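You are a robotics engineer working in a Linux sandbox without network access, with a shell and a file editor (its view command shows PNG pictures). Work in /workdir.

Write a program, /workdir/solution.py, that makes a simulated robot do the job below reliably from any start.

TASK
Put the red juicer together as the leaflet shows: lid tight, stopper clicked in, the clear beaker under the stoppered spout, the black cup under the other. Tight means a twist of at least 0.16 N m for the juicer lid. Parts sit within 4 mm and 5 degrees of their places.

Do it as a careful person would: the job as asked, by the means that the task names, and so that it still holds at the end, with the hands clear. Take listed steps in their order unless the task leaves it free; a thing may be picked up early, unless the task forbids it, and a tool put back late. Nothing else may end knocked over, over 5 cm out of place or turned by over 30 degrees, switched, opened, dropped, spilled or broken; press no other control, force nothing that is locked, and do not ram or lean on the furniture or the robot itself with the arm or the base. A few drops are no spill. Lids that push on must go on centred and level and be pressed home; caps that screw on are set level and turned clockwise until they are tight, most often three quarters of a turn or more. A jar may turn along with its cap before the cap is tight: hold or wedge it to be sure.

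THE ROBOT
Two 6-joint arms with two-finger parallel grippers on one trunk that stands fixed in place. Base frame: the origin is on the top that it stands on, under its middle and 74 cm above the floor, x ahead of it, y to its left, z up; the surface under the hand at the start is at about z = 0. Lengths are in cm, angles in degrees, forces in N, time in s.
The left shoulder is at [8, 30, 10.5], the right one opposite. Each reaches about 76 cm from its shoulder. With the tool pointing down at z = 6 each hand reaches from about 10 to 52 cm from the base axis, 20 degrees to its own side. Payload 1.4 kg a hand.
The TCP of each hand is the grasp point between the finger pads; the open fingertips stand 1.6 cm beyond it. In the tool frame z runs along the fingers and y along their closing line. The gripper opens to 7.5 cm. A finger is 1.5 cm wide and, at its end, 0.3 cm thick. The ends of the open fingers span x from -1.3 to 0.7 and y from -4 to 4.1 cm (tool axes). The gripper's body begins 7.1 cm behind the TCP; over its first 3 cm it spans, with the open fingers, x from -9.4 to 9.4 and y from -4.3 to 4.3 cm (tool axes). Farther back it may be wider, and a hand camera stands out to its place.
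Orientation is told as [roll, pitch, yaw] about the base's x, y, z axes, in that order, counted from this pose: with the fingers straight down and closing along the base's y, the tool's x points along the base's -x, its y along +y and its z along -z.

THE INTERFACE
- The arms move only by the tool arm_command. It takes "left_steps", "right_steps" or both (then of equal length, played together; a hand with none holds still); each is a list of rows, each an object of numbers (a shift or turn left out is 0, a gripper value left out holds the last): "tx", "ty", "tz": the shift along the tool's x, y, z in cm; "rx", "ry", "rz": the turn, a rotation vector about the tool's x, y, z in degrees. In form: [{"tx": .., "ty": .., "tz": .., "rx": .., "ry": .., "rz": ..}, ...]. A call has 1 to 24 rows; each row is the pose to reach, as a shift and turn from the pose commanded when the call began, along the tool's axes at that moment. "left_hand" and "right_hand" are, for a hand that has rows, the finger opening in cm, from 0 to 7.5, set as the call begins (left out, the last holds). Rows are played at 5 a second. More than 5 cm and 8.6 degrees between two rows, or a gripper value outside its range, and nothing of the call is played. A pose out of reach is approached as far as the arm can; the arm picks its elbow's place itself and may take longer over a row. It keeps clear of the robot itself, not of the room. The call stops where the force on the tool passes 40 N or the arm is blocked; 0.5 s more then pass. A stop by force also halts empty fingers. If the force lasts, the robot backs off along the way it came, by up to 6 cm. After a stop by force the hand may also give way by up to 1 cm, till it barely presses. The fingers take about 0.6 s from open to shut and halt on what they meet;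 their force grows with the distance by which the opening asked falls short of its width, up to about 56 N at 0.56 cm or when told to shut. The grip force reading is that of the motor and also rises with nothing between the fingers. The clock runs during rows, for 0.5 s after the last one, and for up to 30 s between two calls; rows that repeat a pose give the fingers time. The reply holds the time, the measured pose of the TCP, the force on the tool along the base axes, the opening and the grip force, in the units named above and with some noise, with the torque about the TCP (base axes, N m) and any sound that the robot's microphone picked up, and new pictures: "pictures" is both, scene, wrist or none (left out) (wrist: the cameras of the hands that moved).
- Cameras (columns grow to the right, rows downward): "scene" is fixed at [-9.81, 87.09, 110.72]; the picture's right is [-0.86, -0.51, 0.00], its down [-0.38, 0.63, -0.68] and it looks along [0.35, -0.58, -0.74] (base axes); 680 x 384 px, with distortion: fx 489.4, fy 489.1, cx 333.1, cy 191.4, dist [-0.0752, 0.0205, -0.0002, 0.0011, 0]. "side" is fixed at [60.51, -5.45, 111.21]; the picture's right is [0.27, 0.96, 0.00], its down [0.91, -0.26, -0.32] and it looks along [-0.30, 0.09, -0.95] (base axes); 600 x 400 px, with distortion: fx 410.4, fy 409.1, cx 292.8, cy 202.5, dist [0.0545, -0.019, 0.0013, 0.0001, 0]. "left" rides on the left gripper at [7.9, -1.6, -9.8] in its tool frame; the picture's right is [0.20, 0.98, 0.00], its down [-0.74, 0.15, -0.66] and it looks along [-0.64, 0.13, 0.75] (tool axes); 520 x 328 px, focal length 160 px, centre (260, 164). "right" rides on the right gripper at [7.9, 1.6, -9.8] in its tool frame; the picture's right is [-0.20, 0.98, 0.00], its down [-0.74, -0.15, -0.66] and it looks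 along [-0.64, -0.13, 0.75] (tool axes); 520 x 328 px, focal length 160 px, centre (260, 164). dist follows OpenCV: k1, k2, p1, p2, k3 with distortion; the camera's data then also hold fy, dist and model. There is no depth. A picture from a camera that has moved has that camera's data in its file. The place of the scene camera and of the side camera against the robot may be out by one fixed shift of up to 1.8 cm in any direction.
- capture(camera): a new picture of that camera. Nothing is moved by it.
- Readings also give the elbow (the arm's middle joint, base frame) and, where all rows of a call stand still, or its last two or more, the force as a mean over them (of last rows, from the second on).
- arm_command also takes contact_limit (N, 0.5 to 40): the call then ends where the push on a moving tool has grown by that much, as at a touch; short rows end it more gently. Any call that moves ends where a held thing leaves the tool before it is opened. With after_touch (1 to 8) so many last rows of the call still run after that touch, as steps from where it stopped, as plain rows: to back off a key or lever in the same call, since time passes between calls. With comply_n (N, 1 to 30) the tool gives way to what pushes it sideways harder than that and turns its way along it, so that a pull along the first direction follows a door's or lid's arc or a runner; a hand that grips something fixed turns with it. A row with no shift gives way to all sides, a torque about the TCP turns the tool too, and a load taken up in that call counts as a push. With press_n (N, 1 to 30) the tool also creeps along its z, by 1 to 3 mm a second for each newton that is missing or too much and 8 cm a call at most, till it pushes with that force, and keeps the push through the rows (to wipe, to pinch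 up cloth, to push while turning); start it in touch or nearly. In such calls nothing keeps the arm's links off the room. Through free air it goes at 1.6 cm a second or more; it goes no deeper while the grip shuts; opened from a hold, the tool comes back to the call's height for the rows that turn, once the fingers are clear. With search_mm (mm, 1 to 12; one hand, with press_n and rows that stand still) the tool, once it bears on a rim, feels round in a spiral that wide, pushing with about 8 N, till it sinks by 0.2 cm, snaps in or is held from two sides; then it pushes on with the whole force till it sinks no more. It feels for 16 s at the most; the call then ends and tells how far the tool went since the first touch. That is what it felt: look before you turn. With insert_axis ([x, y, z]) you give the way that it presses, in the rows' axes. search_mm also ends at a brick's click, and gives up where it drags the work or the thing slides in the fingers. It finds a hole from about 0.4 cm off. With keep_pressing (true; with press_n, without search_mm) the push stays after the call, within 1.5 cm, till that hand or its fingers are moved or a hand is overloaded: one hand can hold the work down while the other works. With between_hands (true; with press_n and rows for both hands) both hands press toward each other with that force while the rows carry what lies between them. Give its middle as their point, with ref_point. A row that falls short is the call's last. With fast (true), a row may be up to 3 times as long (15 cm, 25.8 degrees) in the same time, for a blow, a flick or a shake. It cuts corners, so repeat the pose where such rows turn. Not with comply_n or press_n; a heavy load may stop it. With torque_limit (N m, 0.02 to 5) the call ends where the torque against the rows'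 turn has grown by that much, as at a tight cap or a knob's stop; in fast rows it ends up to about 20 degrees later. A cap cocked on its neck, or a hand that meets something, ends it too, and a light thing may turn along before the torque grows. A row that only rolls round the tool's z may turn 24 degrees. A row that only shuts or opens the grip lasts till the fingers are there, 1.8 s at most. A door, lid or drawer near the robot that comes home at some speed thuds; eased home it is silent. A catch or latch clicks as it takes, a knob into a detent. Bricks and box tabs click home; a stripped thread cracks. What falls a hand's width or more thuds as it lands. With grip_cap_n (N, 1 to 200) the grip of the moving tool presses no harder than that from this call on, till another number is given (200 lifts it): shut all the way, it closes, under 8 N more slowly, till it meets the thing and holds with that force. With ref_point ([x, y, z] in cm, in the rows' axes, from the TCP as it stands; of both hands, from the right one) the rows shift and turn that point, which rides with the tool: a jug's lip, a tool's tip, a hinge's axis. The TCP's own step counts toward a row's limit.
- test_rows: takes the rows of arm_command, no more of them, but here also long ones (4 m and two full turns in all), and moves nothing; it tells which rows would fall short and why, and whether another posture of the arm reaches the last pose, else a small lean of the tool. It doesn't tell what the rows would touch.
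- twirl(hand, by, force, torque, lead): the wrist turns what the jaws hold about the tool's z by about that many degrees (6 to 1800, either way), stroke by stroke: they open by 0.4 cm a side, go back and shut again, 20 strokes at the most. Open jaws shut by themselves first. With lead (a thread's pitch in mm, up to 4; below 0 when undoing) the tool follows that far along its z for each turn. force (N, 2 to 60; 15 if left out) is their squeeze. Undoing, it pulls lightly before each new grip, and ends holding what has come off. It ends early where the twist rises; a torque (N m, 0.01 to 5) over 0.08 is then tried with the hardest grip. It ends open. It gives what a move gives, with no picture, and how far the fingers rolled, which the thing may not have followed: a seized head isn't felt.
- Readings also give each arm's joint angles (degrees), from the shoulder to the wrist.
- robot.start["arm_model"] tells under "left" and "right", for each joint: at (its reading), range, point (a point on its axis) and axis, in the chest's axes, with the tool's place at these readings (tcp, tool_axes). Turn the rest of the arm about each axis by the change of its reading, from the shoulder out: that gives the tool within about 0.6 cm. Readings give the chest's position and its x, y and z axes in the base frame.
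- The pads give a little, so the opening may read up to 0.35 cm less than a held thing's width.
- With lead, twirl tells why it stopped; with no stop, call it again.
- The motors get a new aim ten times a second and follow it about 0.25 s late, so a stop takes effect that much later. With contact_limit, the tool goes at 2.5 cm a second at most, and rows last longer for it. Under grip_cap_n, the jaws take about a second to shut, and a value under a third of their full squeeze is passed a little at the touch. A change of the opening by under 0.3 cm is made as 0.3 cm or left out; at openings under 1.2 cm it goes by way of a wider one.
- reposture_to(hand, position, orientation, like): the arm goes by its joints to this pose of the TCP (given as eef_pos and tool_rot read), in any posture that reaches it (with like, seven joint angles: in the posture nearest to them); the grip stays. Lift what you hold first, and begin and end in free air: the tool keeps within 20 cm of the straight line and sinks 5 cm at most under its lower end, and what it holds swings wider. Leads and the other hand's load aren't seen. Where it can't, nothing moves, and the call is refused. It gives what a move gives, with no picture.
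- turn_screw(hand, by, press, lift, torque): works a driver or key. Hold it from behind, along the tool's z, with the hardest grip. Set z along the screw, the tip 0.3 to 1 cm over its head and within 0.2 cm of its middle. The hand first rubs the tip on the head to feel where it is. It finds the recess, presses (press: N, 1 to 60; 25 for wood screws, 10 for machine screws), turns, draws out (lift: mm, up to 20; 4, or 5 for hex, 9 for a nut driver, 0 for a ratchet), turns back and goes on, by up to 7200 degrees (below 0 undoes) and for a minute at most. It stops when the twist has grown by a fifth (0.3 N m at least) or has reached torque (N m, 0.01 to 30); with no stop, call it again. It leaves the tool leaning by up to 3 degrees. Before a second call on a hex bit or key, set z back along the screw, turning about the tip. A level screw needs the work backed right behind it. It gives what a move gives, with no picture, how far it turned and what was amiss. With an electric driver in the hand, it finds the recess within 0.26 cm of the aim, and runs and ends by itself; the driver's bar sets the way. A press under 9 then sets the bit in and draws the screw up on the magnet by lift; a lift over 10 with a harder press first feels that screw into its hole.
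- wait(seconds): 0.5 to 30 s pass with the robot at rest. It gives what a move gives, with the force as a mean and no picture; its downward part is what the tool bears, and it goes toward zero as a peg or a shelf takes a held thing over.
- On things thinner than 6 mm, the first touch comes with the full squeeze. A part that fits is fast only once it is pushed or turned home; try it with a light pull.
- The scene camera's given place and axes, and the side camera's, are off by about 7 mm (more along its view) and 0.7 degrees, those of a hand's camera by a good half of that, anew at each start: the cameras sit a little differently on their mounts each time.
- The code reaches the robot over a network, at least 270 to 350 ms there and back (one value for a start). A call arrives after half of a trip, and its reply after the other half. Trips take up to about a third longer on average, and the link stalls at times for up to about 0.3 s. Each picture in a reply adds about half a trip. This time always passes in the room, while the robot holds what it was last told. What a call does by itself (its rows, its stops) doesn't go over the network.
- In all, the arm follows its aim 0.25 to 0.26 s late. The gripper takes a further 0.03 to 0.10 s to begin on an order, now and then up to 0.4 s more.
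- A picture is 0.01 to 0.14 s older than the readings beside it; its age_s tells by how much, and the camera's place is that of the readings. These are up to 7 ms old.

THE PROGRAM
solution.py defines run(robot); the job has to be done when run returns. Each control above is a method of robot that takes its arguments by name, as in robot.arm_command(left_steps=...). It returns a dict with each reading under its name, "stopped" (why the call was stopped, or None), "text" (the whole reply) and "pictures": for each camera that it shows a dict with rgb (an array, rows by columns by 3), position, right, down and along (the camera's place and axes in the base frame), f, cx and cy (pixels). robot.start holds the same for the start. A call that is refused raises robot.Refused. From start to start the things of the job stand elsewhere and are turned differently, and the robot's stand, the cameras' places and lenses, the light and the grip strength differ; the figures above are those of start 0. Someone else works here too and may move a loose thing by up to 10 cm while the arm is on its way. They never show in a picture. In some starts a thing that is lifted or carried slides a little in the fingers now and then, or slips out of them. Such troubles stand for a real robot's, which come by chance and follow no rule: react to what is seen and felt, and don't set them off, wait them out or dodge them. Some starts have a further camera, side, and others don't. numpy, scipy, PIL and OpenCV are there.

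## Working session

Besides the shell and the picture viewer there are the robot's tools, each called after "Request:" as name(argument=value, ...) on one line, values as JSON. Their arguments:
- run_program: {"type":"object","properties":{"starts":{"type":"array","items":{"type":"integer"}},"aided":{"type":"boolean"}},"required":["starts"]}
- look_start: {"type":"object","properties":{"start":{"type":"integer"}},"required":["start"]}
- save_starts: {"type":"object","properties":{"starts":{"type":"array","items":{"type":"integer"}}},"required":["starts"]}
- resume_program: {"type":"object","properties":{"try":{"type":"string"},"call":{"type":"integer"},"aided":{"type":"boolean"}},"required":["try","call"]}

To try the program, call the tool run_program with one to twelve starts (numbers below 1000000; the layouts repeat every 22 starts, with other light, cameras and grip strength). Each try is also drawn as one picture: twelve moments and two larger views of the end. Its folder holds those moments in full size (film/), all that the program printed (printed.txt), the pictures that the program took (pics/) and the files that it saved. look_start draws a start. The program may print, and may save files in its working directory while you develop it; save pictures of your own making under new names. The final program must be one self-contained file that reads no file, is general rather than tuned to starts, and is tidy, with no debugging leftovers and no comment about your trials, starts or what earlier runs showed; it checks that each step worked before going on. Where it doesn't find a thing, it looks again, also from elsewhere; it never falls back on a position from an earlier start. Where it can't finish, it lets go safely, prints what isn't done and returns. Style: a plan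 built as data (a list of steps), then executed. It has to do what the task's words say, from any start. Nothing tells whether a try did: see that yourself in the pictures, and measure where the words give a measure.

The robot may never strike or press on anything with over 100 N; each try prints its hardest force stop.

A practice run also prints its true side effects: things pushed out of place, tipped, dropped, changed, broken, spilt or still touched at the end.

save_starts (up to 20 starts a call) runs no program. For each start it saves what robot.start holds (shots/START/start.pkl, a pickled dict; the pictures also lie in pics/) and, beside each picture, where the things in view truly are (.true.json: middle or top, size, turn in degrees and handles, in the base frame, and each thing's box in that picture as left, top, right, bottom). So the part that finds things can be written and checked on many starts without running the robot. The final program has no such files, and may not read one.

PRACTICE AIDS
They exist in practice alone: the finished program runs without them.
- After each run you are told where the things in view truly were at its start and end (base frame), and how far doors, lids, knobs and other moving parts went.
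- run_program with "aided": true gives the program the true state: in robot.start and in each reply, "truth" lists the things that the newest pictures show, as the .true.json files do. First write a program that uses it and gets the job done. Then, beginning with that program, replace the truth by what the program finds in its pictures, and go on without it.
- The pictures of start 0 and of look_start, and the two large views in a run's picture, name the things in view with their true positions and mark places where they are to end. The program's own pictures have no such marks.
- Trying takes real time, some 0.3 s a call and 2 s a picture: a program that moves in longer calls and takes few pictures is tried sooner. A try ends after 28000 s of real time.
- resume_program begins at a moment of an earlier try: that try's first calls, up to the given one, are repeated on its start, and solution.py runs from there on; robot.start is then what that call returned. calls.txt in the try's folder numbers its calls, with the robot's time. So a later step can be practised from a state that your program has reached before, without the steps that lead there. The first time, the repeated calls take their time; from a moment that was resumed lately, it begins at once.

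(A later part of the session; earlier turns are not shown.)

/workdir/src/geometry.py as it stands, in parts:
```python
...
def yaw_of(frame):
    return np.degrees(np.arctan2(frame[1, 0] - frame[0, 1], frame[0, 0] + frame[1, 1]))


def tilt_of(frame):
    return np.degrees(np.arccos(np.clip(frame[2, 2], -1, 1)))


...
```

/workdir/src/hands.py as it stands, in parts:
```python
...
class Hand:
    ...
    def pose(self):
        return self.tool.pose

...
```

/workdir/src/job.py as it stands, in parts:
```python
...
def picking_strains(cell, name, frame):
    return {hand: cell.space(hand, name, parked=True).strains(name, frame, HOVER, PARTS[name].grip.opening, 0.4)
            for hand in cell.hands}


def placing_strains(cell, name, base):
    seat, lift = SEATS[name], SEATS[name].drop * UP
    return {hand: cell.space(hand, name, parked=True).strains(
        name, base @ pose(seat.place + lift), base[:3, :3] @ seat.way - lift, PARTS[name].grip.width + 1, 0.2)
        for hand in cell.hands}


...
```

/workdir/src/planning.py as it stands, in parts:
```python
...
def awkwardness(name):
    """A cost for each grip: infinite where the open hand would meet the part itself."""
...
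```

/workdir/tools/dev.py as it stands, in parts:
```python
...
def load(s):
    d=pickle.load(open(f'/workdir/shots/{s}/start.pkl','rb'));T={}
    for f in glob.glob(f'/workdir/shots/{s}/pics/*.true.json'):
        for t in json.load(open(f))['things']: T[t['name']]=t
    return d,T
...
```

```bash
cd /workdir; cat src/hands.py src/cell.py src/job.py
```

```text
from vision import *
# --- cut ---

# ----------------------------------------------------------------------------------------
# One arm with its gripper and camera.  All poses given to it are true poses of the tool.
# ----------------------------------------------------------------------------------------

WIDE_OPEN = 7.5
ROWS_PER_CALL = 24
BRISK, CARRYING, GENTLE = spreads(4.2, 7.2), spreads(3.2, 5.5), spreads(0.8, 3.0)     # longest rows
PARKED = np.array([-45, -42, 122, 38, 90, 0.0])


def read_pose(reply, side):
    return pose(reply[f"{side}_eef_pos"], euler("xyz", *reply[f"{side}_tool_rot"]) @ TOOL_DOWN)


def mirrored(joints, side):
    """A posture of the left arm, for the arm on the given side."""
    return joints if side == "left" else (joints - (0, 0, 0, 0, 180, 0)) * (-1, 1, 1, 1, -1, -1)


def paced(poses, longest):
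    """Indices into finely spaced poses that make rows which start and end slowly."""
    shifts = np.linalg.norm(np.diff(poses[:, :3, 3], axis=0), axis=1)
    turns = np.linalg.norm(turn_of(poses[1:, :3, :3] @ np.swapaxes(poses[:-1, :3, :3], 1, 2)), axis=1)
    effort = np.r_[0, np.cumsum(np.maximum(shifts / longest[0], turns / longest[3]))]
    count = int(effort[-1]) + 3
    speeds = np.minimum(np.minimum(np.arange(count), np.arange(count)[::-1]) / 3 + 1 / 3, 1)
    marks = np.cumsum(speeds) / speeds.sum() * effort[-1]
    return np.minimum(np.searchsorted(effort, marks), len(poses) - 1)


class Hand:
    def __init__(self, robot, side, belief):
        self.robot, self.side, self.belief = robot, side, belief
        self.aim = read_pose(robot.start, side)         # the pose last commanded, as the motors count
        self.tool = Tool(belief, Chain(side, robot.start), self.aim)
        self.mount = inverse(self.aim) @ camera_pose(robot.start["pictures"][side])
        self.camera = Frame(belief, self.tool, self.mount, spreads(0.3, 0.35))
        self.opening, self.load = robot.start[f"{side}_grip_width"], None

    @property
    def pose(self):
        return self.tool.pose

    def spheres(self, joints=None):
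        """Rough spheres around the whole arm, as it stands or in a given posture."""
        chain = self.tool.true_chain()
        joints = chain.solve(self.pose) if joints is None else joints
        fingers = beads((-1, 0, -2), (-4, 0, -6), 6.0)
        return np.vstack([carried(chain.forward(joints)[0], np.vstack([fingers, chain.palm])),
                          chain.link_spheres(joints), chain.column])

    def command(self, readings, origin, opening=None, **options):
        """Play rows that lead from an origin to the given poses.  Returns why they stopped, if so."""
        steps = inverse(origin) @ np.array(readings)
        rows = np.c_[steps[:, :3, 3], np.degrees(turn_of(steps))].tolist()
        options[f"{self.side}_steps"] = [dict(zip(("tx", "ty", "tz", "rx", "ry", "rz"), row)) for row in rows]
        if opening is not None:
            options[f"{self.side}_hand"] = float(np.clip(opening, 0, WIDE_OPEN))
        self.reply = self.robot.arm_command(**options)
        self.tool.moved_to(read_pose(self.reply, self.side))
        self.opening = self.reply[f"{self.side}_grip_width"]
        stopped = self.reply["stopped"] or next((key for key in self.reply if "out of reach" in key), None)
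        self.aim = self.tool.reading if stopped else self.aim @ steps[-1]
        return stopped

    def follow(self, poses, **options):
        """Move through true poses, counted from where the tool has got to."""
        readings, origin = [self.tool.reading_for(target) for target in poses], self.tool.reading
        for first in range(0, len(readings), ROWS_PER_CALL):
            batch = readings[first:first + ROWS_PER_CALL]
            stopped = self.command(batch, origin, **options)
            if stopped:
                return stopped
            origin = batch[-1]
        return None

    def glide(self, target, pace=GENTLE, **options):
        """Move along a straight line."""
        start, twist = self.pose, twist_between(self.pose, target)
        poses = np.array([nudged(start, share * twist) for share in np.linspace(0, 1, 200)])
        return self.follow(poses[paced(poses, pace)], **options)

    def swing(self, postures, **options):
        """Move through free air along straight lines of the joints."""
        joints = np.vstack([np.linspace(a, b, int(6 * np.abs(a - b).max()) + 2)
                            for a, b in zip(postures, postures[1:])])
        poses = self.tool.true_chain().forward(joints)[0]
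        stopped = self.follow(poses[paced(poses, CARRYING if self.load else BRISK)], **options)
        self.aim = self.tool.reading
        return stopped

    def settle(self, target, within=spreads(0.08, 0.6)):
        """Work off what the joints' friction leaves between the tool and its target."""
        for _ in range(3):
            if (np.abs(twist_between(self.pose, target)) < within).all():
                break
            self.follow([target])

    def lean(self, target, push=0.0, rows=2):
        """Go toward a near pose while in touch with something, without building up side force.

        The command is set beyond the target by the present lag, within bounds, and by push downward.
        """
        lag = np.clip(twist_between(self.tool.reading, self.aim), -spreads(0.4, 1.2), spreads(0.4, 1.2))
        self.aim_at(shifted(nudged(self.tool.reading_for(target), lag), -push * UP), rows)

    def aim_at(self, reading, rows):
        twist = twist_between(self.aim, reading)
        rows = max(rows, int(np.abs(twist / CARRYING).max() * 1.8) + 1)
        return self.command([nudged(self.aim, share * twist) for share in np.linspace(0, 1, rows + 1)[1:]], self.aim)

    def relax(self):
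        """Take back the push of a command that lies beyond where the tool has got to."""
        self.aim_at(self.tool.reading, 2)

    def set_fingers(self, opening, force=200):
        self.command([self.aim] * 2, self.aim, opening, grip_cap_n=force)

    def capture(self):
        """A picture from the hand's camera, with the hand's own shape hidden."""
        data = self.robot.capture(camera=self.side)["pictures"][self.side]
        self.tool.moved_to(camera_pose(data) @ inverse(self.mount))
        picture = Picture(data, self.camera.pose)
        self.hide_from(picture)
        return picture

    def hide_from(self, picture):
        for piece in FINGER:
            for side in (-1, 1):
                picture.hide_hull(apply(self.pose, (np.array(piece) + (0, self.opening / 2, 0)) * (1, side, 1)))
        for xs, ys, zs in (((-9.2, 0.7), (-6.2, 6.2), (-8, -6.3)), ((-8.5, 0), (-4.5, 4.5), (-13, -8))):
            picture.hide_hull(apply(self.pose, [(x, y, z) for x in xs for y in ys for z in zs]))

    def check_mount(self, picture):
        """Learn from the open fingers' edges how the camera sits on the hand."""
        points, tangents = along_lines(FINGER_EDGES[:, 0], FINGER_EDGES[:, 1], 0.1)
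        points = points + (0, self.opening / 2, 0)
        outline = Outline(np.vstack([points, points * (1, -1, 1)]), np.vstack([tangents, tangents * (-1, 1, -1)]),
                          np.full((2 * len(points), 3), 0.7))
        outline.weights *= 0.3
        jacobian = relative_jacobian(self.tool, self.camera)
        picture.eye, prior = self.camera.pose, self.belief.doubt(jacobian) + MODEL_ERROR
        twist, posterior, agreement = outline.fit(picture, self.pose, prior, outline.search(picture, self.pose, prior))
        if agreement > 0.7:
            self.belief.update(jacobian, prior, twist, posterior)
        picture.eye = self.camera.pose
        return agreement
from hands import *
# --- cut ---

# ----------------------------------------------------------------------------------------
# The work cell: both hands, and what is known of the parts and of the clutter.
# ----------------------------------------------------------------------------------------

CONFIRMED = 0.5                     # share of a part's expected edges that proves it to be there
SURVEY = np.array([(-70, -12, 95, 72, 52, 100), (42, -9, 83, 73, 92, 99),
                   (78, -32, 109, 74, 132, -100), (-4, -18, 94, 75, 136, -93)], float)


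class Cell:
    def __init__(self, robot):
        self.robot, self.belief = robot, Belief()
        self.hands = [Hand(robot, side, self.belief) for side in SIDES]
        self.things = {}
        self.clutter = cKDTree(np.empty((0, 3)))

    def other(self, hand):
        return self.hands[hand is self.hands[0]]

    def scene(self, without=None):
        return {name: thing.pose for name, thing in self.things.items() if name != without}

    def put(self, name, parent, frame, deviations):
        """Take a part to have this pose in the room, and to ride on the parent from now on."""
        local = inverse(parent.pose) @ frame if parent else frame
        if name in self.things:
            self.things[name].reset(parent, local, deviations)
        else:
            self.things[name] = Frame(self.belief, parent, local, deviations)

    # -- seeing ---------------------------------------------------------------------------

    def hide_robot(self, picture, holder=None):
        picture.hide_spheres(np.vstack([MAST_SPHERES] + [
            hand.tool.chain.column if hand is holder else hand.spheres() for hand in self.hands]))

    def align(self, picture, camera):
        """Turn a badly known camera so that the parts fall onto their edges."""
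        picture.eye, scene = camera.pose, self.scene()
        views = [(inverse(camera.pose) @ scene[name], Outline.of_part(picture, scene, name, 5)) for name in scene]
        outline = Outline(np.vstack([apply(frame, view.points) for frame, view in views]),
                          np.vstack([view.tangents @ frame[:3, :3].T for frame, view in views]),
                          np.vstack([view.contrasts for _, view in views]))
        jacobian = -adjoint(inverse(camera.pose)) @ camera.jacobian()
        prior = self.belief.doubt(jacobian) + MODEL_ERROR
        if len(outline.points) > 50 and outline.wander(picture, camera.pose, prior) > 3:
            self.belief.update(jacobian, prior, outline.search(picture, camera.pose, prior))

    def track(self, picture, camera, name):
        """Refine a part's pose from a picture.  Returns how well it shows there; None if out of sight."""
        picture.eye, thing, scene = camera.pose, self.things[name], self.scene()
        outline = Outline.of_part(picture, scene, name)
        if outline.weights.sum() < 6:
            return None
        jacobian = relative_jacobian(thing, camera)
        prior, twist = self.belief.doubt(jacobian) + MODEL_ERROR, np.zeros(6)
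        if outline.wander(picture, thing.pose, prior) > 1.5:
            twist = outline.search(picture, thing.pose, prior)
            outline = Outline.of_part(picture, {**scene, name: twisted(thing.pose, twist)}, name)
            if outline.weights.sum() < 6:
                return 0.0
        twist, posterior, agreement = outline.fit(picture, thing.pose, prior, twist)
        if agreement > CONFIRMED and twist @ np.linalg.solve(prior, twist) < 40:
            self.belief.update(jacobian, prior, twist, posterior)
            return agreement
        return min(agreement, CONFIRMED)

    def study(self, picture, camera, within=np.inf):
        """Track the parts within some distance of the camera, those that look largest first."""
        distances = {name: np.linalg.norm(apply(frame, PARTS[name].middle) - camera.pose[:3, 3])
                     for name, frame in self.scene().items()}
        names = sorted(distances, key=lambda name: distances[name] / PARTS[name].span)
        agreements = {name: self.track(picture, camera, name) for name in names if distances[name] < within}
        picture.eye = camera.pose
        return {name: agreement for name, agreement in agreements.items() if agreement is not None}

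    def look(self, hand):
        """Take a picture with the hand's camera; returns how well each nearby part shows in it."""
        self.picture = hand.capture()
        self.hide_robot(self.picture, hand)
        return self.study(self.picture, hand.camera, within=42)

    # -- moving ---------------------------------------------------------------------------

    def space(self, hand, without=None, parked=False):
        """The room for one hand, with the other one where it is or parked."""
        other = self.other(hand)
        spheres = other.spheres(mirrored(PARKED, other.side) if parked else None)
        return Space(hand.tool.true_chain(), self.scene(without), self.clutter, spheres)

    def travel(self, hand, target, opening=None):
        """Take the hand through free air to a pose."""
        space = self.space(hand, hand.load)
        load = hand.load and (hand.load, self.things[hand.load].local)
        ends = space.chain.solve(np.array([hand.pose, target]))
        for margin in (3.0, 1.8, 0.9):
            postures = space.path(*ends, max(hand.opening, opening or 0), load, margin - 0.1)
            if postures is not None:
                break
        else:
            raise Failure(f"the {hand.side} hand has no free way")
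        stopped = hand.swing(postures, opening=opening)
        if stopped:
            raise Failure(f"the {hand.side} hand was stopped on its way ({stopped})")

    def park(self, hand):
        target = hand.tool.true_chain().forward(mirrored(PARKED, hand.side))[0]
        if np.linalg.norm(target[:3, 3] - hand.pose[:3, 3]) > 4:
            self.travel(hand, target)
from cell import *
# --- cut ---


@dataclass
class Seat:
    """Where a part belongs, in the base's frame, and the way to it from where it hovers."""
    place: tuple
    way: tuple
    drop: float = 0.0


SEATS = dict(drum=Seat((0, 0, 12.5), (0, 0, 6.5)), wiper=Seat((0, 0, 13.1), (0, 0, 8.0), 2.0),
             strainer=Seat((0, 0, 13), (0, 0, 8.1)), auger=Seat((0, 0, 13.2), (0, 0, 7.9)),
             lid=Seat((0, 0, 19.2), (0, 0, 2.8)), hopper=Seat((0, 0, 24.2), (0, 0, 3.6)),
             pusher=Seat((0, 0, 21.6), (0, 0, 8.7)), stopper=Seat((-9.22, 0, 14.95), (0, 0, 2.5)),
             beaker=Seat((-11.3, 0, 0), (-4, 0, 0.7)), cup=Seat((11, 0, 0), (4, 0, 0.7)))
HOVER = 3.0 * UP


def survey(cell):
    for hand in cell.hands:
        start = hand.tool.true_chain().solve(hand.pose)
        hand.swing([start, start - (0, 30, 0, 0, 0, 0), mirrored(PARKED, hand.side)])
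    cell.find_parts()
    for hand in cell.hands:
        for posture in (*SURVEY, PARKED):
            hand.swing([hand.tool.true_chain().solve(hand.pose), mirrored(posture, hand.side)])
            if posture is not PARKED:
                cell.picture = picture = hand.capture()
                hand.check_mount(picture)
                cell.hide_robot(picture, hand)
                cell.align(picture, hand.camera)
                cell.study(picture, hand.camera)


def picking_strains(cell, name, frame):
    return {hand: cell.space(hand, name, parked=True).strains(name, frame, HOVER, PARTS[name].grip.opening, 0.4)
            for hand in cell.hands}


def placing_strains(cell, name, base):
    seat, lift = SEATS[name], SEATS[name].drop * UP
    return {hand: cell.space(hand, name, parked=True).strains(
        name, base @ pose(seat.place + lift), base[:3, :3] @ seat.way - lift, PARTS[name].grip.width + 1, 0.2)
        for hand in cell.hands}


def free_spots(cell, name, count=6):
    """Well spread places on the table with room around them for the part."""
    spots = np.array([(x, y, 0.0) for x in range(20, 48, 2) for y in range(-50, 61, 2)])
    obstacles = np.vstack([apply(frame, PARTS[other].skin) for other, frame in cell.scene(name).items()]
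                          + [cell.clutter.data] + [hand.tool.chain.column[:, :3] for hand in cell.hands])
    room = cKDTree(obstacles[:, :2]).query(spots[:, :2])[0] - PARTS[name].radius
    detour = sum(np.linalg.norm(spots - cell.things[end].pose[:3, 3], axis=1) for end in (name, "base"))
    merit, chosen = np.where(room > 1.5, np.minimum(room, 7) - detour / 15, -np.inf), []
    while len(chosen) < count and np.isfinite(merit.max()):
        chosen.append(spots[merit.argmax()])
        merit[np.linalg.norm(spots - chosen[-1], axis=1) < 10] = -np.inf
    return chosen


def choose_transfer(cell, name):
    """A hand and a grip; and, where one grip will not do for the whole way, a stop on the table."""
    pickings = picking_strains(cell, name, cell.things[name].pose)
    placings = placing_strains(cell, name, cell.things["base"].pose)
    options = [(*best_grip(name, pickings, placings), None)]
    if options[0][0] > min(placing.min() for placing in placings.values()) + 9:
        for spot in free_spots(cell, name):
            there = picking_strains(cell, name, pose(spot))
            for yaw in HEADINGS if PARTS[name].period else (0,):
                stop = {hand: turned(strains, yaw) for hand, strains in there.items()}
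                cost, hand, grip = best_grip(name, pickings, stop)
                options.append((cost + best_grip(name, stop, placings)[0] + 3, hand, grip, standing(*spot, yaw)))
    cost, *choice = min(options, key=lambda option: option[0])
    if not np.isfinite(cost):
        raise Failure(f"no grip takes the {name} to its place")
    print("  transfer", round(cost, 1), choice[0].side, 180 - round(tilt_of(choice[1])), choice[2] is not None and choice[2][:2, 3])
    return choice


def pick(cell, name, hand, grip):
    part, thing = PARTS[name], cell.things[name]
    cell.park(cell.other(hand))
    cell.travel(hand, shifted(thing.pose @ grip, HOVER), part.grip.opening)
    cell.belief.loosen(thing.slots, spreads(0.2, 1.0) * STANDING)
    if cell.look(hand).get(name, 0) <= CONFIRMED:
        print("not confirmed")
    hand.glide(thing.pose @ grip, 1.5 * GENTLE)
    hand.settle(thing.pose @ grip)
    hand.set_fingers(0, part.grip.force)
    cell.put(name, hand.tool, hand.pose @ inverse(grip), spreads(0.25, 3))
    hand.load = name
    hand.glide(shifted(hand.pose, HOVER), 2 * GENTLE)
    cell.look(hand)
    print("  in hand", twist_between(inverse(grip), thing.local) * (1, 1, 1, 57, 57, 57), hand.opening)


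def place(cell, name, hand, parent, goal, way, drop=0.0):
    thing, space, turns = cell.things[name], cell.space(hand, name), fitting_turns(name)
    anchor = lambda: parent.pose if parent else np.eye(4)
    tools = anchor() @ goal @ standing(yaw=turns) @ inverse(thing.local)
    way = anchor()[:3, :3] @ way
    strains = space.strain(shifted(tools[:, None], np.linspace(drop * UP, way, 3)), hand.opening + 1, 0)
    local = goal @ standing(yaw=turns[strains.argmin()])
    target = lambda: anchor() @ local @ inverse(thing.local)
    cell.travel(hand, shifted(target(), way))
    cell.belief.loosen(thing.slots, spreads(0.1, 1.0))
    cell.look(hand)
    hand.settle(shifted(target(), way))
    if way[:2].any():
        hand.glide(shifted(target(), way[2] * UP))
        hand.settle(shifted(target(), way[2] * UP))
    heights = np.arange(0, way[2], 0.2)
    cramped = space.clearance(space.chain.solve(shifted(target(), heights[:, None] * UP)), hand.opening + 0.6) < 0.1
    lowest = heights[cramped].max() + 0.2 if drop and cramped.any() else -1.5
    push = 0.0
    while True:
        height = hand.pose[2, 3] - target()[2, 3]
        step = min(1.5, height - lowest)
        hand.lean(shifted(target(), (height - step) * UP), push, 3)
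        cell.report(hand, name, target())
        sunk = height - (hand.pose[2, 3] - target()[2, 3])
        if sunk < 0.2 * step or height - step < lowest + 0.01:
            break
    cell.look(hand)
    hand.relax()
    cell.report(hand, name, target())
    cell.put(name, parent, thing.pose, spreads(0.3 + drop * UP / 2, 2) * (1 if parent else STANDING))
    if not parent:
        thing.local = standing(*thing.local[:2, 3], 0, yaw_of(thing.local))
    hand.load = None
    hand.set_fingers(PARTS[name].grip.width + 1)
    hand.glide(shifted(hand.pose, HOVER + drop * UP), 2 * GENTLE)
    cell.look(hand)


def fit(cell, name):
    while True:
        hand, grip, stop = choose_transfer(cell, name)
        pick(cell, name, hand, grip)
        if stop is None:
            return place(cell, name, hand, cell.things["base"], pose(SEATS[name].place), SEATS[name].way, SEATS[name].drop)
        place(cell, name, hand, None, stop, HOVER)


PLAN = [(survey,)] + [(fit, name) for name in SEATS]
```

```bash
cd /workdir; cat tools/harness.py tools/dev.py tools/last.sh tools/mont.py tools/feas.py; cat runs/009_start0/dev.txt | cut -c1-220 | tail -80
```

```text
from dev import *
import job,cell as cellmod,traceback
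from job import *
class Proxy:
    def __init__(s,robot,n=0): s.r=robot;s.start=robot.start;s.n=n;s.truth={};s.note(robot.start);s.Refused=robot.Refused;s.log=[]
    def note(s,r):
        for t in r.get('truth',[]) or []: s.truth[t['name']]=t
        s.fresh={t['name'] for t in r.get('truth',[]) or []}
    def __getattr__(s,k):
        if k.startswith('__') or k=='r': raise AttributeError(k)
        def f(**kw):
            r=getattr(s.r,k)(**kw);s.n+=1;s.note(r)
            if r.get('stopped'): print('  STOP',s.n,r['stopped'])
            for x in r:
                if 'sound' in x or 'heard' in x or 'micro' in x or 'reach' in x: print('  NOTE',s.n,x,r[x])
            s.log.append((s.n,k,kw,{a:b for a,b in r.items() if a!='pictures'}));return r
        return f
    def __getstate__(s): return dict(n=s.n,truth=s.truth,start=s.start,log=[])
def overlay(c,p,tag,ag):
    im=cv2.resize(np.uint8(np.clip(p.image*.8,0,1)**.7*255),None,fx=1.5,fy=1.5,interpolation=cv2.INTER_CUBIC);sc=c.scene()
    for n in ag:
        o=Outline.of_part(p,sc,n,6)
        if len(o.points):
            for q in (o.seen(p,sc[n])[0]+.5)*1.5-.5: cv2.circle(im,np.int32(q*4),3,(0,255,255) if ag[n]>CONFIRMED else (255,0,255),-1,cv2.LINE_AA,2)
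    if p.size[0]==520: im=np.ascontiguousarray(im[::-1,::-1])
    cv2.putText(im,tag,(5,18),0,.55,(255,255,0));cv2.imwrite('ov_%s.jpg'%tag.split()[0],im[...,::-1],[1,88])
study0=Cell.study
def study(c,p,cam,within=np.inf):
    ag=study0(c,p,cam,within);R=c.robot;c.nl=getattr(c,'nl',0)+1
    print('  L%d #%d'%(c.nl,R.n),' '.join('%s%.0f'%(n[:3],100*a) for n,a in ag.items()));overlay(c,p,'%03d #%d'%(c.nl,R.n),ag);return ag
Cell.study=study
def find_parts(c):
    R=c.robot
    for cam in('scene','side'): R.capture(camera=cam)
    for n,T in true_poses(R.truth.values()).items(): c.put(n,None,T,spreads(.5,3)*STANDING)
    c.clutter=cKDTree(true_clutter(R.truth.values()))
def report(c,hand,name,target):
    e=twist_between(target,hand.pose);r=hand.reply
    print('   #%d off'%c.robot.n,e[:3],np.degrees(e[3:]).round(1),'lag',(hand.aim-hand.tool.reading)[:3,3],'F',r[hand.side+'_force'],'w',hand.opening)
Cell.report=report
def status(c):
    R=c.robot;T=true_poses(R.truth.values(),99);out=[]
    if 'base' not in T: return
    inv={v:k for k,v in NAMES.items()}
    for n,f in c.things.items():
        if f.parent is not None and n in T:
            a=inverse(T['base'])@T[n];b=inverse(c.things['base'].pose)@f.pose;out.append('   %s true %s y%.0f t%s | est %s y%.0f t%.1f'%(n,a[:3,3],yaw_of(a),R.truth[inv[n]]['tilt'],b[:3,3],yaw_of(b),tilt_of(b)))
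    print('\n'.join(out[-3:]))
def go(robot,plan,resume=None,truth_init=True):
    t0=time.time();first=0;out=sys.stdout;sys.stdout=open('dev.txt','w',1)
    if truth_init: Cell.find_parts=find_parts
    if resume:
        c=pickle.load(open('/workdir/runs/%s/ck%d.pkl'%resume,'rb'));R=c.robot;R.r=robot;R.Refused=robot.Refused;first=resume[1]
    else: R=Proxy(robot);c=Cell(R)
    try:
        for k,(f,*a) in list(enumerate(plan))[first:]:
            c.picture=None;pickle.dump(c,open('ck%d.pkl'%k,'wb'));print('STEP',k,f.__name__,a,'call',R.n,'t%.0f cpu%.0f'%(time.time()-t0,time.process_time()));f(c,*a);status(c)
    except Exception: traceback.print_exc(file=sys.stdout)
    pickle.dump(R.log,open('log.pkl','wb'));sys.stdout=out;print('real %.0f s'%(time.time()-t0))
import sys; sys.path.insert(0,'/workdir/src')
import pickle,json,glob,os,time,cv2,numpy as np
np.set_printoptions(precision=2,suppress=True,linewidth=170)
from geometry import *
NAMES={'juicer base':'base','juicer drum':'drum','wiper frame':'wiper','juicer strainer':'strainer','auger':'auger','hopper':'hopper','pusher':'pusher','juice beaker':'beaker','pulp cup':'cup','juicer lid':'lid','spout stopper':'stopper'}
OFF={'base':(0,1.43),'drum':(-.23,1.09)}
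def load(s):
    d=pickle.load(open(f'/workdir/shots/{s}/start.pkl','rb'));T={}
    for f in glob.glob(f'/workdir/shots/{s}/pics/*.true.json'):
        for t in json.load(open(f))['things']: T[t['name']]=t
    return d,T
def save(name,rgb): cv2.imwrite('/workdir/view/'+name,cv2.cvtColor(np.ascontiguousarray(rgb),cv2.COLOR_RGB2BGR))
def true_poses(truth,tilt=3):
    return {NAMES[t['name']]:standing(*t['centre'][:2],t['foot_top_z'][0],t['yaw'])@standing(*-np.array(OFF.get(NAMES[t['name']],(0.,0.)))) for t in truth if t['name'] in NAMES and t['tilt']<tilt}
def true_clutter(truth):
    from parts import circle
    P=[[500,0,0]];D=None
    for t in truth:
        if 'bottle' in t['name']: P+=[np.r_[t['centre'][:2],z] for z in range(0,9,2)]
        if t['name']=='leaflet': D=t['centre'][1]
    if D is not None: P+=[(52.3+z*.5,D+y,z) for y in range(-20,21,2) for z in range(0,27,2)]
    return np.array(P,float)
d=$(ls -d /workdir/runs/* | tail -${1:-1} | head -1); echo $d; cut -c1-170 $d/dev.txt | sed 's/  */ /g; s/\[ /[/g'
import sys,cv2,numpy as np
# mont.py out cols scale [r] files...
out,cols,sc=sys.argv[1],int(sys.argv[2]),float(sys.argv[3]);fs=sys.argv[4:];rot=fs[0]=='r'
if rot: fs=fs[1:]
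ims=[]
for f in fs:
    im=cv2.imread(f)
    if rot: im=im[::-1,::-1]
    im=cv2.resize(im,None,fx=sc,fy=sc,interpolation=cv2.INTER_CUBIC if sc>1 else cv2.INTER_AREA)
    cv2.putText(im,f.split('/')[-1][:-4],(5,18),0,0.55,(0,255,255),1); ims.append(im)
H=max(i.shape[0] for i in ims);W=max(i.shape[1] for i in ims)
ims=[cv2.copyMakeBorder(i,0,H-i.shape[0],0,W-i.shape[1],0) for i in ims]
while len(ims)%cols: ims.append(np.zeros_like(ims[0]))
cv2.imwrite('/workdir/view/'+out,np.vstack([np.hstack(ims[i:i+cols]) for i in range(0,len(ims),cols)]))
from dev import *
from planning import *
SE=dict(drum=((0,0,12.6),(0,0,6.5),0),wiper=((0,0,12.9),(0,0,8.4),.8),strainer=((0,0,13),(0,0,8.3),0),auger=((0,0,13.2),(0,0,8.1),0),lid=((0,0,19.2),(0,0,2.6),0),hopper=((0,0,24.2),(0,0,3.6),0),pusher=((0,0,21.6),(0,0,8.7),0),stopper=((-9.22,0,14.95),(0,0,2.5),0),beaker=((-11.3,0,0),(-4,0,.7),0),cup=((11,0,0),(4,0,.7),0))
PARK=lambda s:np.array([-45*s,-45,130,35,90,0.])
for s in map(int,sys.argv[1:]):
    t0=time.time();d,T=load(s);P=true_poses(T.values());cl=cKDTree(true_clutter(T.values()));C={h:Chain(h,d) for h in SIDES};out=[]
    def body(h): q=PARK(SIDES[h]);c=C[h];return np.vstack([c.link_spheres(q),carried(c.forward(q)[0],c.palm),c.column])
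    for n,(p,way,drop) in SE.items():
        G=P['base']@standing(*p);g=PARTS[n].grip;way=P['base'][:3,:3]@way;best=(np.inf,);bp=bq=(np.inf,)
        for h in SIDES:
            o='left' if h=='right' else 'right';S=Space(C[h],P,cl,body(o));S2=Space(C[h],{k:v for k,v in P.items() if k!=n},cl,body(o))
            for t in TILTS:
                gs=g.poses(HEADINGS,t)
                a=S.strain(stroke_of(P[n]@gs,UP*5),g.opening,.3).reshape(-1,len(HEADINGS));b=S2.strain(stroke_of(shifted(G@gs,UP*drop),way-UP*drop),g.width+1,.15).reshape(a.shape)
                k=len(fitting_turns(n));b2=np.tile(b.reshape(len(b),k,-1).min(1),k);c=a+b2
                if c.min()<best[0]: best=(c.min(),h[0],t)
                if a.min()<bp[0]: bp=(a.min(),h[0],t)
                if b.min()<bq[0]: bq=(b.min(),h[0],t)
        f=lambda b:'%.0f%s%.0f'%b if len(b)>1 else 'XX'
        out.append(n[:3]+' '+(f(best) if len(best)>1 else '[%s>%s]'%(f(bp),f(bq))));P[n]=G
    print(s,' '.join(out),'%.0fs'%(time.time()-t0),flush=True)cat: runs/009_start0/dev.txt: No such file or directory
```

```bash
cd /workdir; ls runs/009_start0 runs/010_start0 | head -80; tools/last.sh 1; tools/last.sh 2 | tail -70
```

```text
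runs/009_start0:
calls.txt
ck0.pkl
ck1.pkl
ck2.pkl
ck3.pkl
film
film.png
log.pkl
ov_001.jpg
ov_002.jpg
ov_003.jpg
ov_004.jpg
ov_005.jpg
ov_006.jpg
ov_007.jpg
ov_008.jpg
ov_009.jpg
ov_010.jpg
ov_011.jpg
ov_012.jpg
ov_013.jpg
ov_014.jpg
ov_015.jpg
ov_016.jpg
ov_017.jpg
ov_018.jpg
ov_019.jpg
ov_020.jpg
ov_021.jpg
ov_022.jpg
pics
printed.txt
solution.py

runs/010_start0:
calls.txt
ck3.pkl
dev.txt
film
film.png
log.pkl
pics
printed.txt
solution.py
/workdir/runs/010_start0
STEP 3 fit ['strainer'] call 101 t0 cpu1
Traceback (most recent call last):
 File "/workdir/tools/harness.py", line 57, in go
 c.picture=None;pickle.dump(c,open('ck%d.pkl'%k,'wb'));print('STEP',k,f.__name__,a,'call',R.n,'t%.0f cpu%.0f'%(time.time()-t0,time.process_time()));f(c,*a);status(c)
 ~^^^^^^
 File "/workdir/src/job.py", line 140, in fit
 hand, grip, stop = choose_transfer(cell, name)
 ~~~~~~~~~~~~~~~^^^^^^^^^^^^
 File "/workdir/src/job.py", line 77, in choose_transfer
 raise Failure(f"no grip takes the {name} to its place")
planning.Failure: no grip takes the strainer to its place
/workdir/runs/009_start0cut: /workdir/runs/009_start0/dev.txt: No such file or directory
```

View /workdir/start0/pics/000_scene.png

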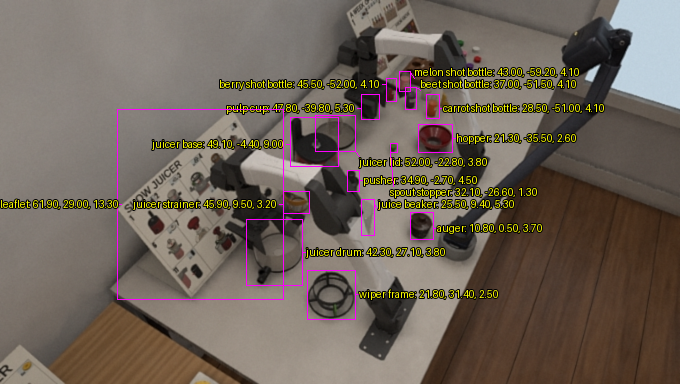

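View /workdir/start0/pics/000_side.png

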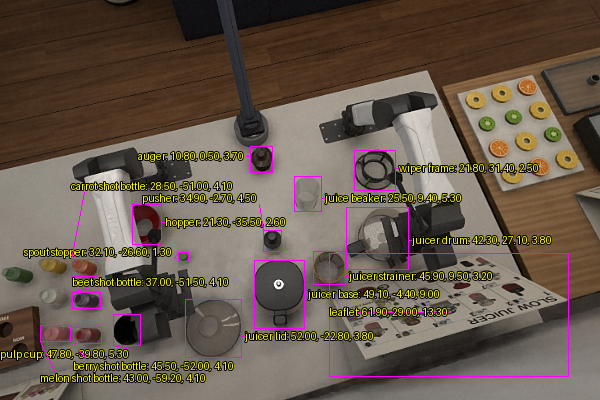

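```bash
cd /workdir/tools; cat > /tmp/d1.py <<'E'
from harness import *
c=pickle.load(open('/workdir/runs/009_start0/ck3.pkl','rb'))
name='strainer'
pk=picking_strains(c,name,c.things[name].pose);pl=placing_strains(c,name,c.things['base'].pose)
for h in c.hands:
    print(h.side,'pick',pk[h].min((1,2)),'\n place',pl[h].min((1,2)))
print(awkwardness(name).min((1,2)))
for n,t in c.things.items(): print(n,t.pose[:3,3],yaw_of(t.pose),tilt_of(t.pose))
E
python /tmp/d1.py 2>&1 || PYTHONPATH=/workdir/tools python /tmp/d1.py
```

```text
Traceback (most recent call last):
  File "/tmp/d1.py", line 1, in <module>
    from harness import *
ModuleNotFoundError: No module named 'harness'Traceback (most recent call last):
  File "/tmp/d1.py", line 1, in <module>
    from harness import *
  File "/workdir/tools/harness.py", line 1, in <module>
    from dev import *
  File "/workdir/tools/dev.py", line 2, in <module>
    import pickle,json,glob,os,time,cv2,numpy as np
ModuleNotFoundError: No module named 'cv2'
```

```bash
which -a python python3; python -V; python3 -c "import cv2,scipy;print(cv2.__version__,scipy.__version__)"; echo $PYTHONPATH; cat /workdir/solution.py; ls -la /workdir; cat ~/.bashrc | tail -5
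```

```text
/bin/python
/bin/python3
Python 3.13.15
4.12.0 1.16.1
import sys; sys.path.insert(0,'/workdir/tools')
from harness import *
def run(robot): go(robot,PLAN[:6],('009_start0',3))
total 44
drwxr-xr-x  9 agent agent 4096 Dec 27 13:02 .
drwxr-xr-x 22 root  root  4096 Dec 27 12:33 ..
drwxr-xr-x  2 agent agent 4096 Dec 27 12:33 pics
drwxr-xr-x 11 agent agent 4096 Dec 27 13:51 runs
drwxr-xr-x 41 agent agent 4096 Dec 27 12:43 shots
-rw-r--r--  1 agent agent  122 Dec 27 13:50 solution.py
drwxr-xr-x  3 agent agent 4096 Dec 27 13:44 src
drwxr-xr-x  3 agent agent 4096 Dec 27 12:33 start0
drwxr-xr-x  3 agent agent 4096 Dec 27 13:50 tools
drwxr-xr-x  2 agent agent 4096 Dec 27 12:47 viewcat: /workdir/.bashrc: No such file or directory
```

```bash
cd /workdir/tools; cat > /workdir/tools/py <<'E'
#!/bin/bash
PYTHONPATH=/workdir/tools:/workdir/src:$PYTHONPATH exec python "$@"
E
chmod +x py; ./py /tmp/d1.py
```

```text
left pick [0.97 0.57 0.48 0.48 0.48 0.48 0.48 0.48 0.48 0.48 0.58 1.03  inf  inf  inf] 
 place [inf inf inf inf inf inf inf inf inf inf inf inf inf inf inf]
right pick [ inf  inf  inf  inf 4.05 2.12 1.15 0.63 0.52 0.56 0.58 1.03  inf  inf  inf] 
 place [inf inf inf inf inf inf inf inf inf inf inf inf inf inf inf]
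[0.25 0.38 0.5  0.62 0.75 0.88 1.   1.12 1.25 1.38 2.26 3.28 4.27  inf  inf]
base [47.78 -4.16  0.  ] -102.12646373309836 0.007481910019153918
drum [47.8  -4.22 12.5 ] -101.34288885894652 0.1292647462061819
wiper [47.75 -4.19 13.13] -101.84041680390547 1.4388410806366163
strainer [45.91  9.5  -0.  ] 85.11360094138314 0.0020680304692054577
auger [10.94  0.55 -0.  ] -179.01415372578757 0.0009242568002769265
hopper [ 21.23 -35.44  -0.  ] 32.05282398574935 0.0001980736458925118
pusher [34.93 -2.64 -0.  ] 76.00343068540559 0.000274347112536312
beaker [25.56  9.42  0.  ] 44.00111533656191 0.00013869289443468543
cup [ 47.72 -39.96  -0.  ] -129.9764441361886 0.0004469511153991307
lid [ 51.99 -22.87  -0.  ] 178.0760010799675 0.001144754146637637
stopper [ 32.03 -26.52   0.  ] 59.99940554251814 2.4208661032430873e-05
```

```bash
cd /workdir; ls view; ls runs/004_start0/pics | head -50 | tr '\n' ' '; tools/py tools/mont.py a.png 2 1.8 r runs/004_start0/pics/019_left.png runs/004_start0/pics/022_left.png
```

```text
a.png
b.png
sc0.png
sc1.png
sd0.png
sd1.png
000_left.json 000_left.png 000_right.json 000_right.png 000_scene.json 000_scene.png 000_side.json 000_side.png 004_left.json 004_left.png 007_left.json 007_left.png 009_left.json 009_left.png 011_left.json 011_left.png 014_left.json 014_left.png 017_left.json 017_left.png 019_left.json 019_left.png 022_left.json 022_left.png 024_left.json 024_left.png 026_left.json 026_left.png 
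```

View /workdir/view/a.png

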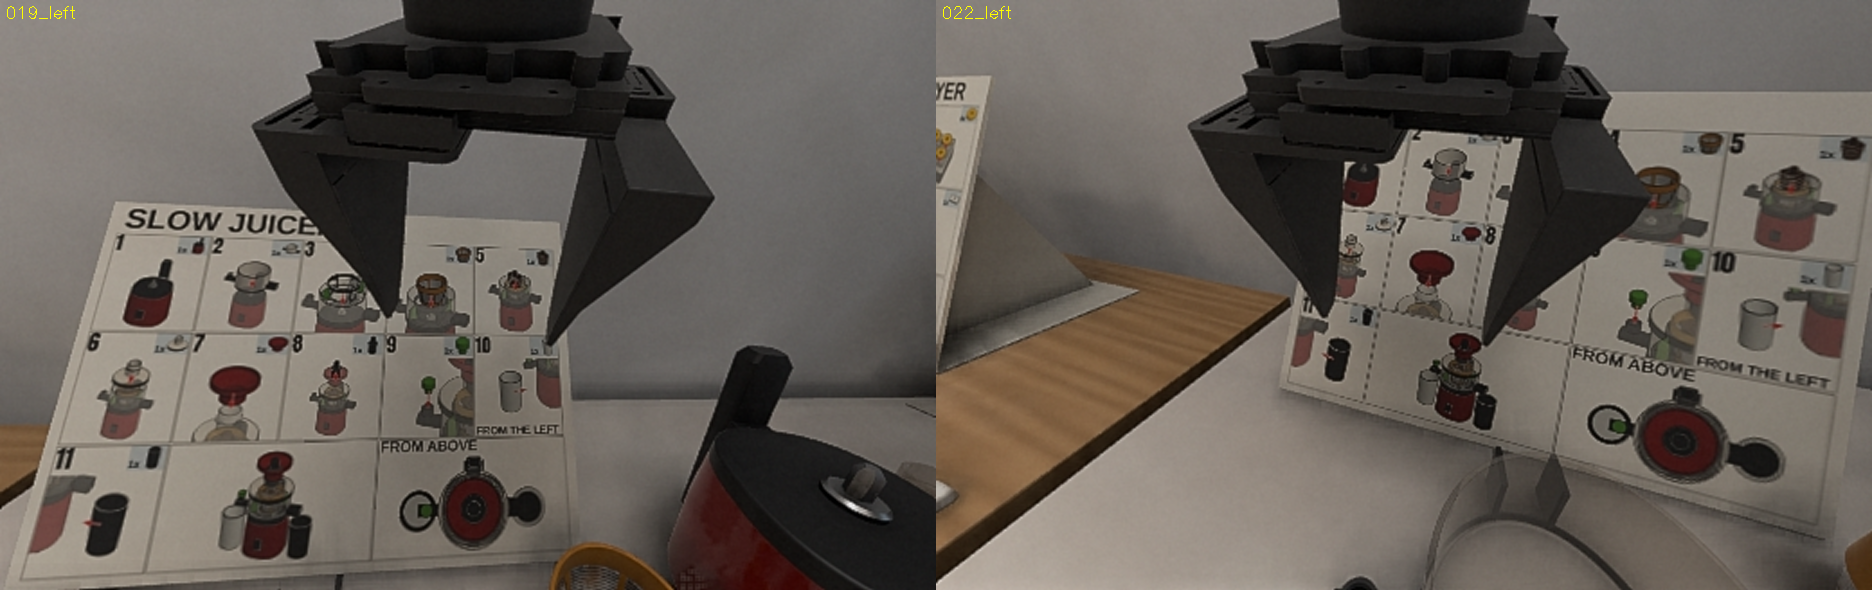

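```bash
cd /workdir; sed -i 's/strainer=Seat((0, 0, 13), (0, 0, 8.1))/strainer=Seat((0, 0, 13), (0, 0, 8.1), 1.0)/' src/job.py; grep -n "strainer=" src/job.py
```

```text
14:             strainer=Seat((0, 0, 13), (0, 0, 8.1), 1.0), auger=Seat((0, 0, 13.2), (0, 0, 7.9)),
```

Request:
resume_program(try="009_start0", call=101, aided=true)

```text
start 0: the program ran to its end; ended at 331 s after 76 calls; force stops 0; side effects: none; picture: runs/011_start0/film.png
truly, at the start (base frame, cm): juicer base middle [49.1, -4.4, 9.0], turned -102.0 degrees; juicer drum middle [42.3, 27.1, 3.8], turned -81.0 degrees; wiper frame middle [21.8, 31.4, 2.5], turned -93.0 degrees; juicer strainer middle [45.9, 9.5, 3.2], turned 85.0 degrees; auger middle [10.8, 0.5, 3.7], turned -179.0 degrees; hopper middle [21.3, -35.5, 2.6], turned 32.0 degrees; pusher middle [34.9, -2.7, 4.5], turned 76.0 degrees; juice beaker middle [25.5, 9.4, 5.3], turned 44.0 degrees; pulp cup middle [47.8, -39.8, 5.3], turned -130.0 degrees; juicer lid middle [52.0, -22.8, 3.8], turned 178.0 degrees; spout stopper middle [32.1, -26.6, 1.3], turned 60.0 degrees; leaflet middle [61.9, 29.0, 13.3], turned -90.0 degrees; beet shot bottle middle [37.0, -51.5, 4.1], turned -121.0 degrees; berry shot bottle middle [45.5, -52.0, 4.1], turned -80.0 degrees; carrot shot bottle middle [28.5, -51.0, 4.1], turned -84.0 degrees; melon shot bottle middle [43.0, -59.2, 4.1], turned -113.0 degrees
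truly, at the end (base frame, cm): juicer base middle [49.1, -4.4, 9.0], turned -102.0 degrees; juicer drum middle [48.9, -4.1, 16.3], turned -102.0 degrees; wiper frame middle [47.9, -4.0, 15.6], turned -102.0 degrees; juicer strainer middle [47.9, -3.9, 16.3], turned 73.0 degrees; auger middle [47.7, -4.1, 16.8], turned 79.0 degrees; hopper middle [21.3, -35.5, 2.6], turned 32.0 degrees; pusher middle [34.9, -2.7, 4.5], turned 76.0 degrees; juice beaker middle [25.5, 9.4, 5.3], turned 44.0 degrees; pulp cup middle [47.8, -39.8, 5.3], turned -130.0 degrees; juicer lid middle [47.8, -4.1, 22.8], turned 161.0 degrees; spout stopper middle [32.1, -26.6, 1.3], turned 60.0 degrees; orange slice middle [25.2, 67.9, 1.7], turned -90.0 degrees; pineapple ring middle [33.6, 67.9, 1.7], turned 111.0 degrees; kiwi slice middle [16.8, 67.9, 1.7], turned 178.0 degrees; pineapple ring middle [8.4, 67.9, 1.7], turned 44.0 degrees; pineapple ring middle [25.2, 76.3, 1.7], turned -23.0 degrees
real 219 s
```

```bash
cd /workdir; tools/last.sh
```

```text
/workdir/runs/011_start0
STEP 3 fit ['strainer'] call 101 t0 cpu1
 transfer 3.6 right 55 False
 L23 #103 bas68 dru96 wip80 str71
 L24 #110 bas63 dru89 str77 wip74
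 in hand [0.04 0.03 -0.24 0.46 0.54 -0.63] 0.33
 L25 #112 dru89 bas91 str78 wip80
 #117 off [-0. 0.02 6.29] [-0.6 0.4 -0.2] lag [-0.13 0.06 0.54] F [0.1, 1.1, 1.0] w 0.3
 #118 off [0. 0.11 4.62] [-0.2 0.3 0.1] lag [-0.13 -0.05 0.57] F [1.1, 0.1, 1.1] w 0.3
 #119 off [-0.04 -0.05 2.97] [0.3 -0.1 -0.1] lag [-0.09 -0. 0.55] F [1.7, 1.7, 0.3] w 0.3
 #120 off [-0.03 0.16 1.29] [0.2 -0.2 0.1] lag [-0.06 -0.16 0.57] F [-2.8, -0.7, -2.9] w 0.3
 #121 off [0.02 -0.02 0.26] [0.3 -0.2 0. ] lag [-0.07 -0.14 0.34] F [2.2, 1.1, -0.3] w 0.3
 L26 #122 dru66 bas79 wip46 str49
 #123 off [-0.03 0.03 0.13] [0.4 -0.3 0.3] lag [-0.03 -0.03 0.09] F [0.8, 0.2, 1.2] w 0.3
 L27 #126 dru67 bas42 wip34 str66
 drum true [0.09 0.11 12.5 ] y1 t0 | est [0.08 0.05 12.51] y1 t0.1
 wiper true [-0.02 0.1 13.1 ] y1 t0 | est [0.02 0.02 13.13] y0 t0.9
 strainer true [-0.14 0.17 13.1 ] y176 t0 | est [-0.2 0.08 13.09] y-180 t0.1
STEP 4 fit ['auger'] call 126 t72 cpu11
 transfer 3.1 right 60 False
 L28 #128 aug51 bea87
 L29 #135 aug56 bea39
 in hand [0.26 0.03 -0.03 0.03 -0.76 -0.06] 2.02
 L30 #137 dru90 bas100 wip72 aug23 str52
 #144 off [0.05 -0.03 6.13] [-0.2 0.3 0.1] lag [-0.35 0.03 0.39] F [1.3, 1.4, 0.0] w 2.02
 #145 off [-0.05 -0.01 4.65] [-0.1 0.1 0.2] lag [-0.3 0.04 0.38] F [0.9, 0.7, -0.2] w 2.02
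 #146 off [-0.04 -0.01 3.1 ] [-0.1 0.1 0.2] lag [-0.26 0.05 0.43] F [2.2, 1.2, -1.2] w 2.02
 #147 off [0.08 0.04 1.64] [0.5 -0.3 -0.1] lag [-0.34 0.01 0.36] F [0.2, -0.7, -0.7] w 2.02
 #148 off [0.12 0.09 1.37] [1. -1.3 0. ] lag [-0.47 -0.06 -0.87] F [0.1, 0.9, 0.9] w 2.02
 L31 #149 dru64 bas32 wip36 str34 aug30
 #150 off [0.22 -0.07 1.37] [1. -1.1 -0.2] lag [-0.1 0.14 0.02] F [-2.0, -1.2, -1.1] w 2.02
 L32 #153 dru77 bas52 wip53 str62 aug31
 wiper true [-0.02 0.1 13.1 ] y1 t0 | est [0. 0.02 13.13] y0 t0.9
 strainer true [-0.12 0.08 13.1 ] y176 t0 | est [-0.14 0.07 13.12] y-180 t0.5
 auger true [-0. -0. 13.1] y-178 t0 | est [-0.14 0.35 14.58] y-170 t1.5
STEP 5 fit ['lid'] call 153 t146 cpu17
 transfer 2.7 right 60 False
 L33 #155 lid40 bas65 dru80 wip64 str43
not confirmed
 L34 #162 lid71 bas78 dru85 wip69 str34
 in hand [-0.24 -0.03 -0.06 0.26 -0.06 -0.33] 5.55
 L35 #164 dru50 lid72 bas56 wip0 str74 aug17
 #170 off [-0.03 0.08 0.84] [-0. 0.2 0.1] lag [-0.02 -0.3 0.81] F [2.4, 1.6, 1.5] w 5.53
 #171 off [0.02 -0.11 -0.15] [0.5 -1.1 -0.1] lag [-0.04 -0.19 -0.11] F [2.2, 1.4, 2.7] w 5.53
 #172 off [0.1 0.02 -0.29] [1. -1.9 0.1] lag [-0.16 -0.2 -1.32] F [-4.6, -1.2, -0.9] w 5.53
 L36 #173 dru65 lid19 wip38 str47 aug22
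 #174 off [0.02 0.11 -0.14] [1. -2.1 0.1] lag [0.07 -0.11 -0.05] F [-0.3, 0.9, 0.9] w 5.53
 L37 #177 dru56 bas31 lid40 str38 aug23
 strainer true [-0.24 0.15 13.1 ] y175 t0 | est [-0.15 0.09 13.11] y-180 t0.4
 auger true [-0. -0. 13.1] y-179 t0 | est [-0.14 0.35 14.58] y-170 t1.5
 lid true [-0.02 0.1 19.1 ] y-97 t0 | est [-0.27 0.21 19.08] y-100 t2.3
```

```bash
cd /workdir; tools/py tools/mont.py a.png 3 0.8 runs/011_start0/ov_0{25,28,29,30,31,32,33,35,36}.jpg
```

```text
(no output)
```

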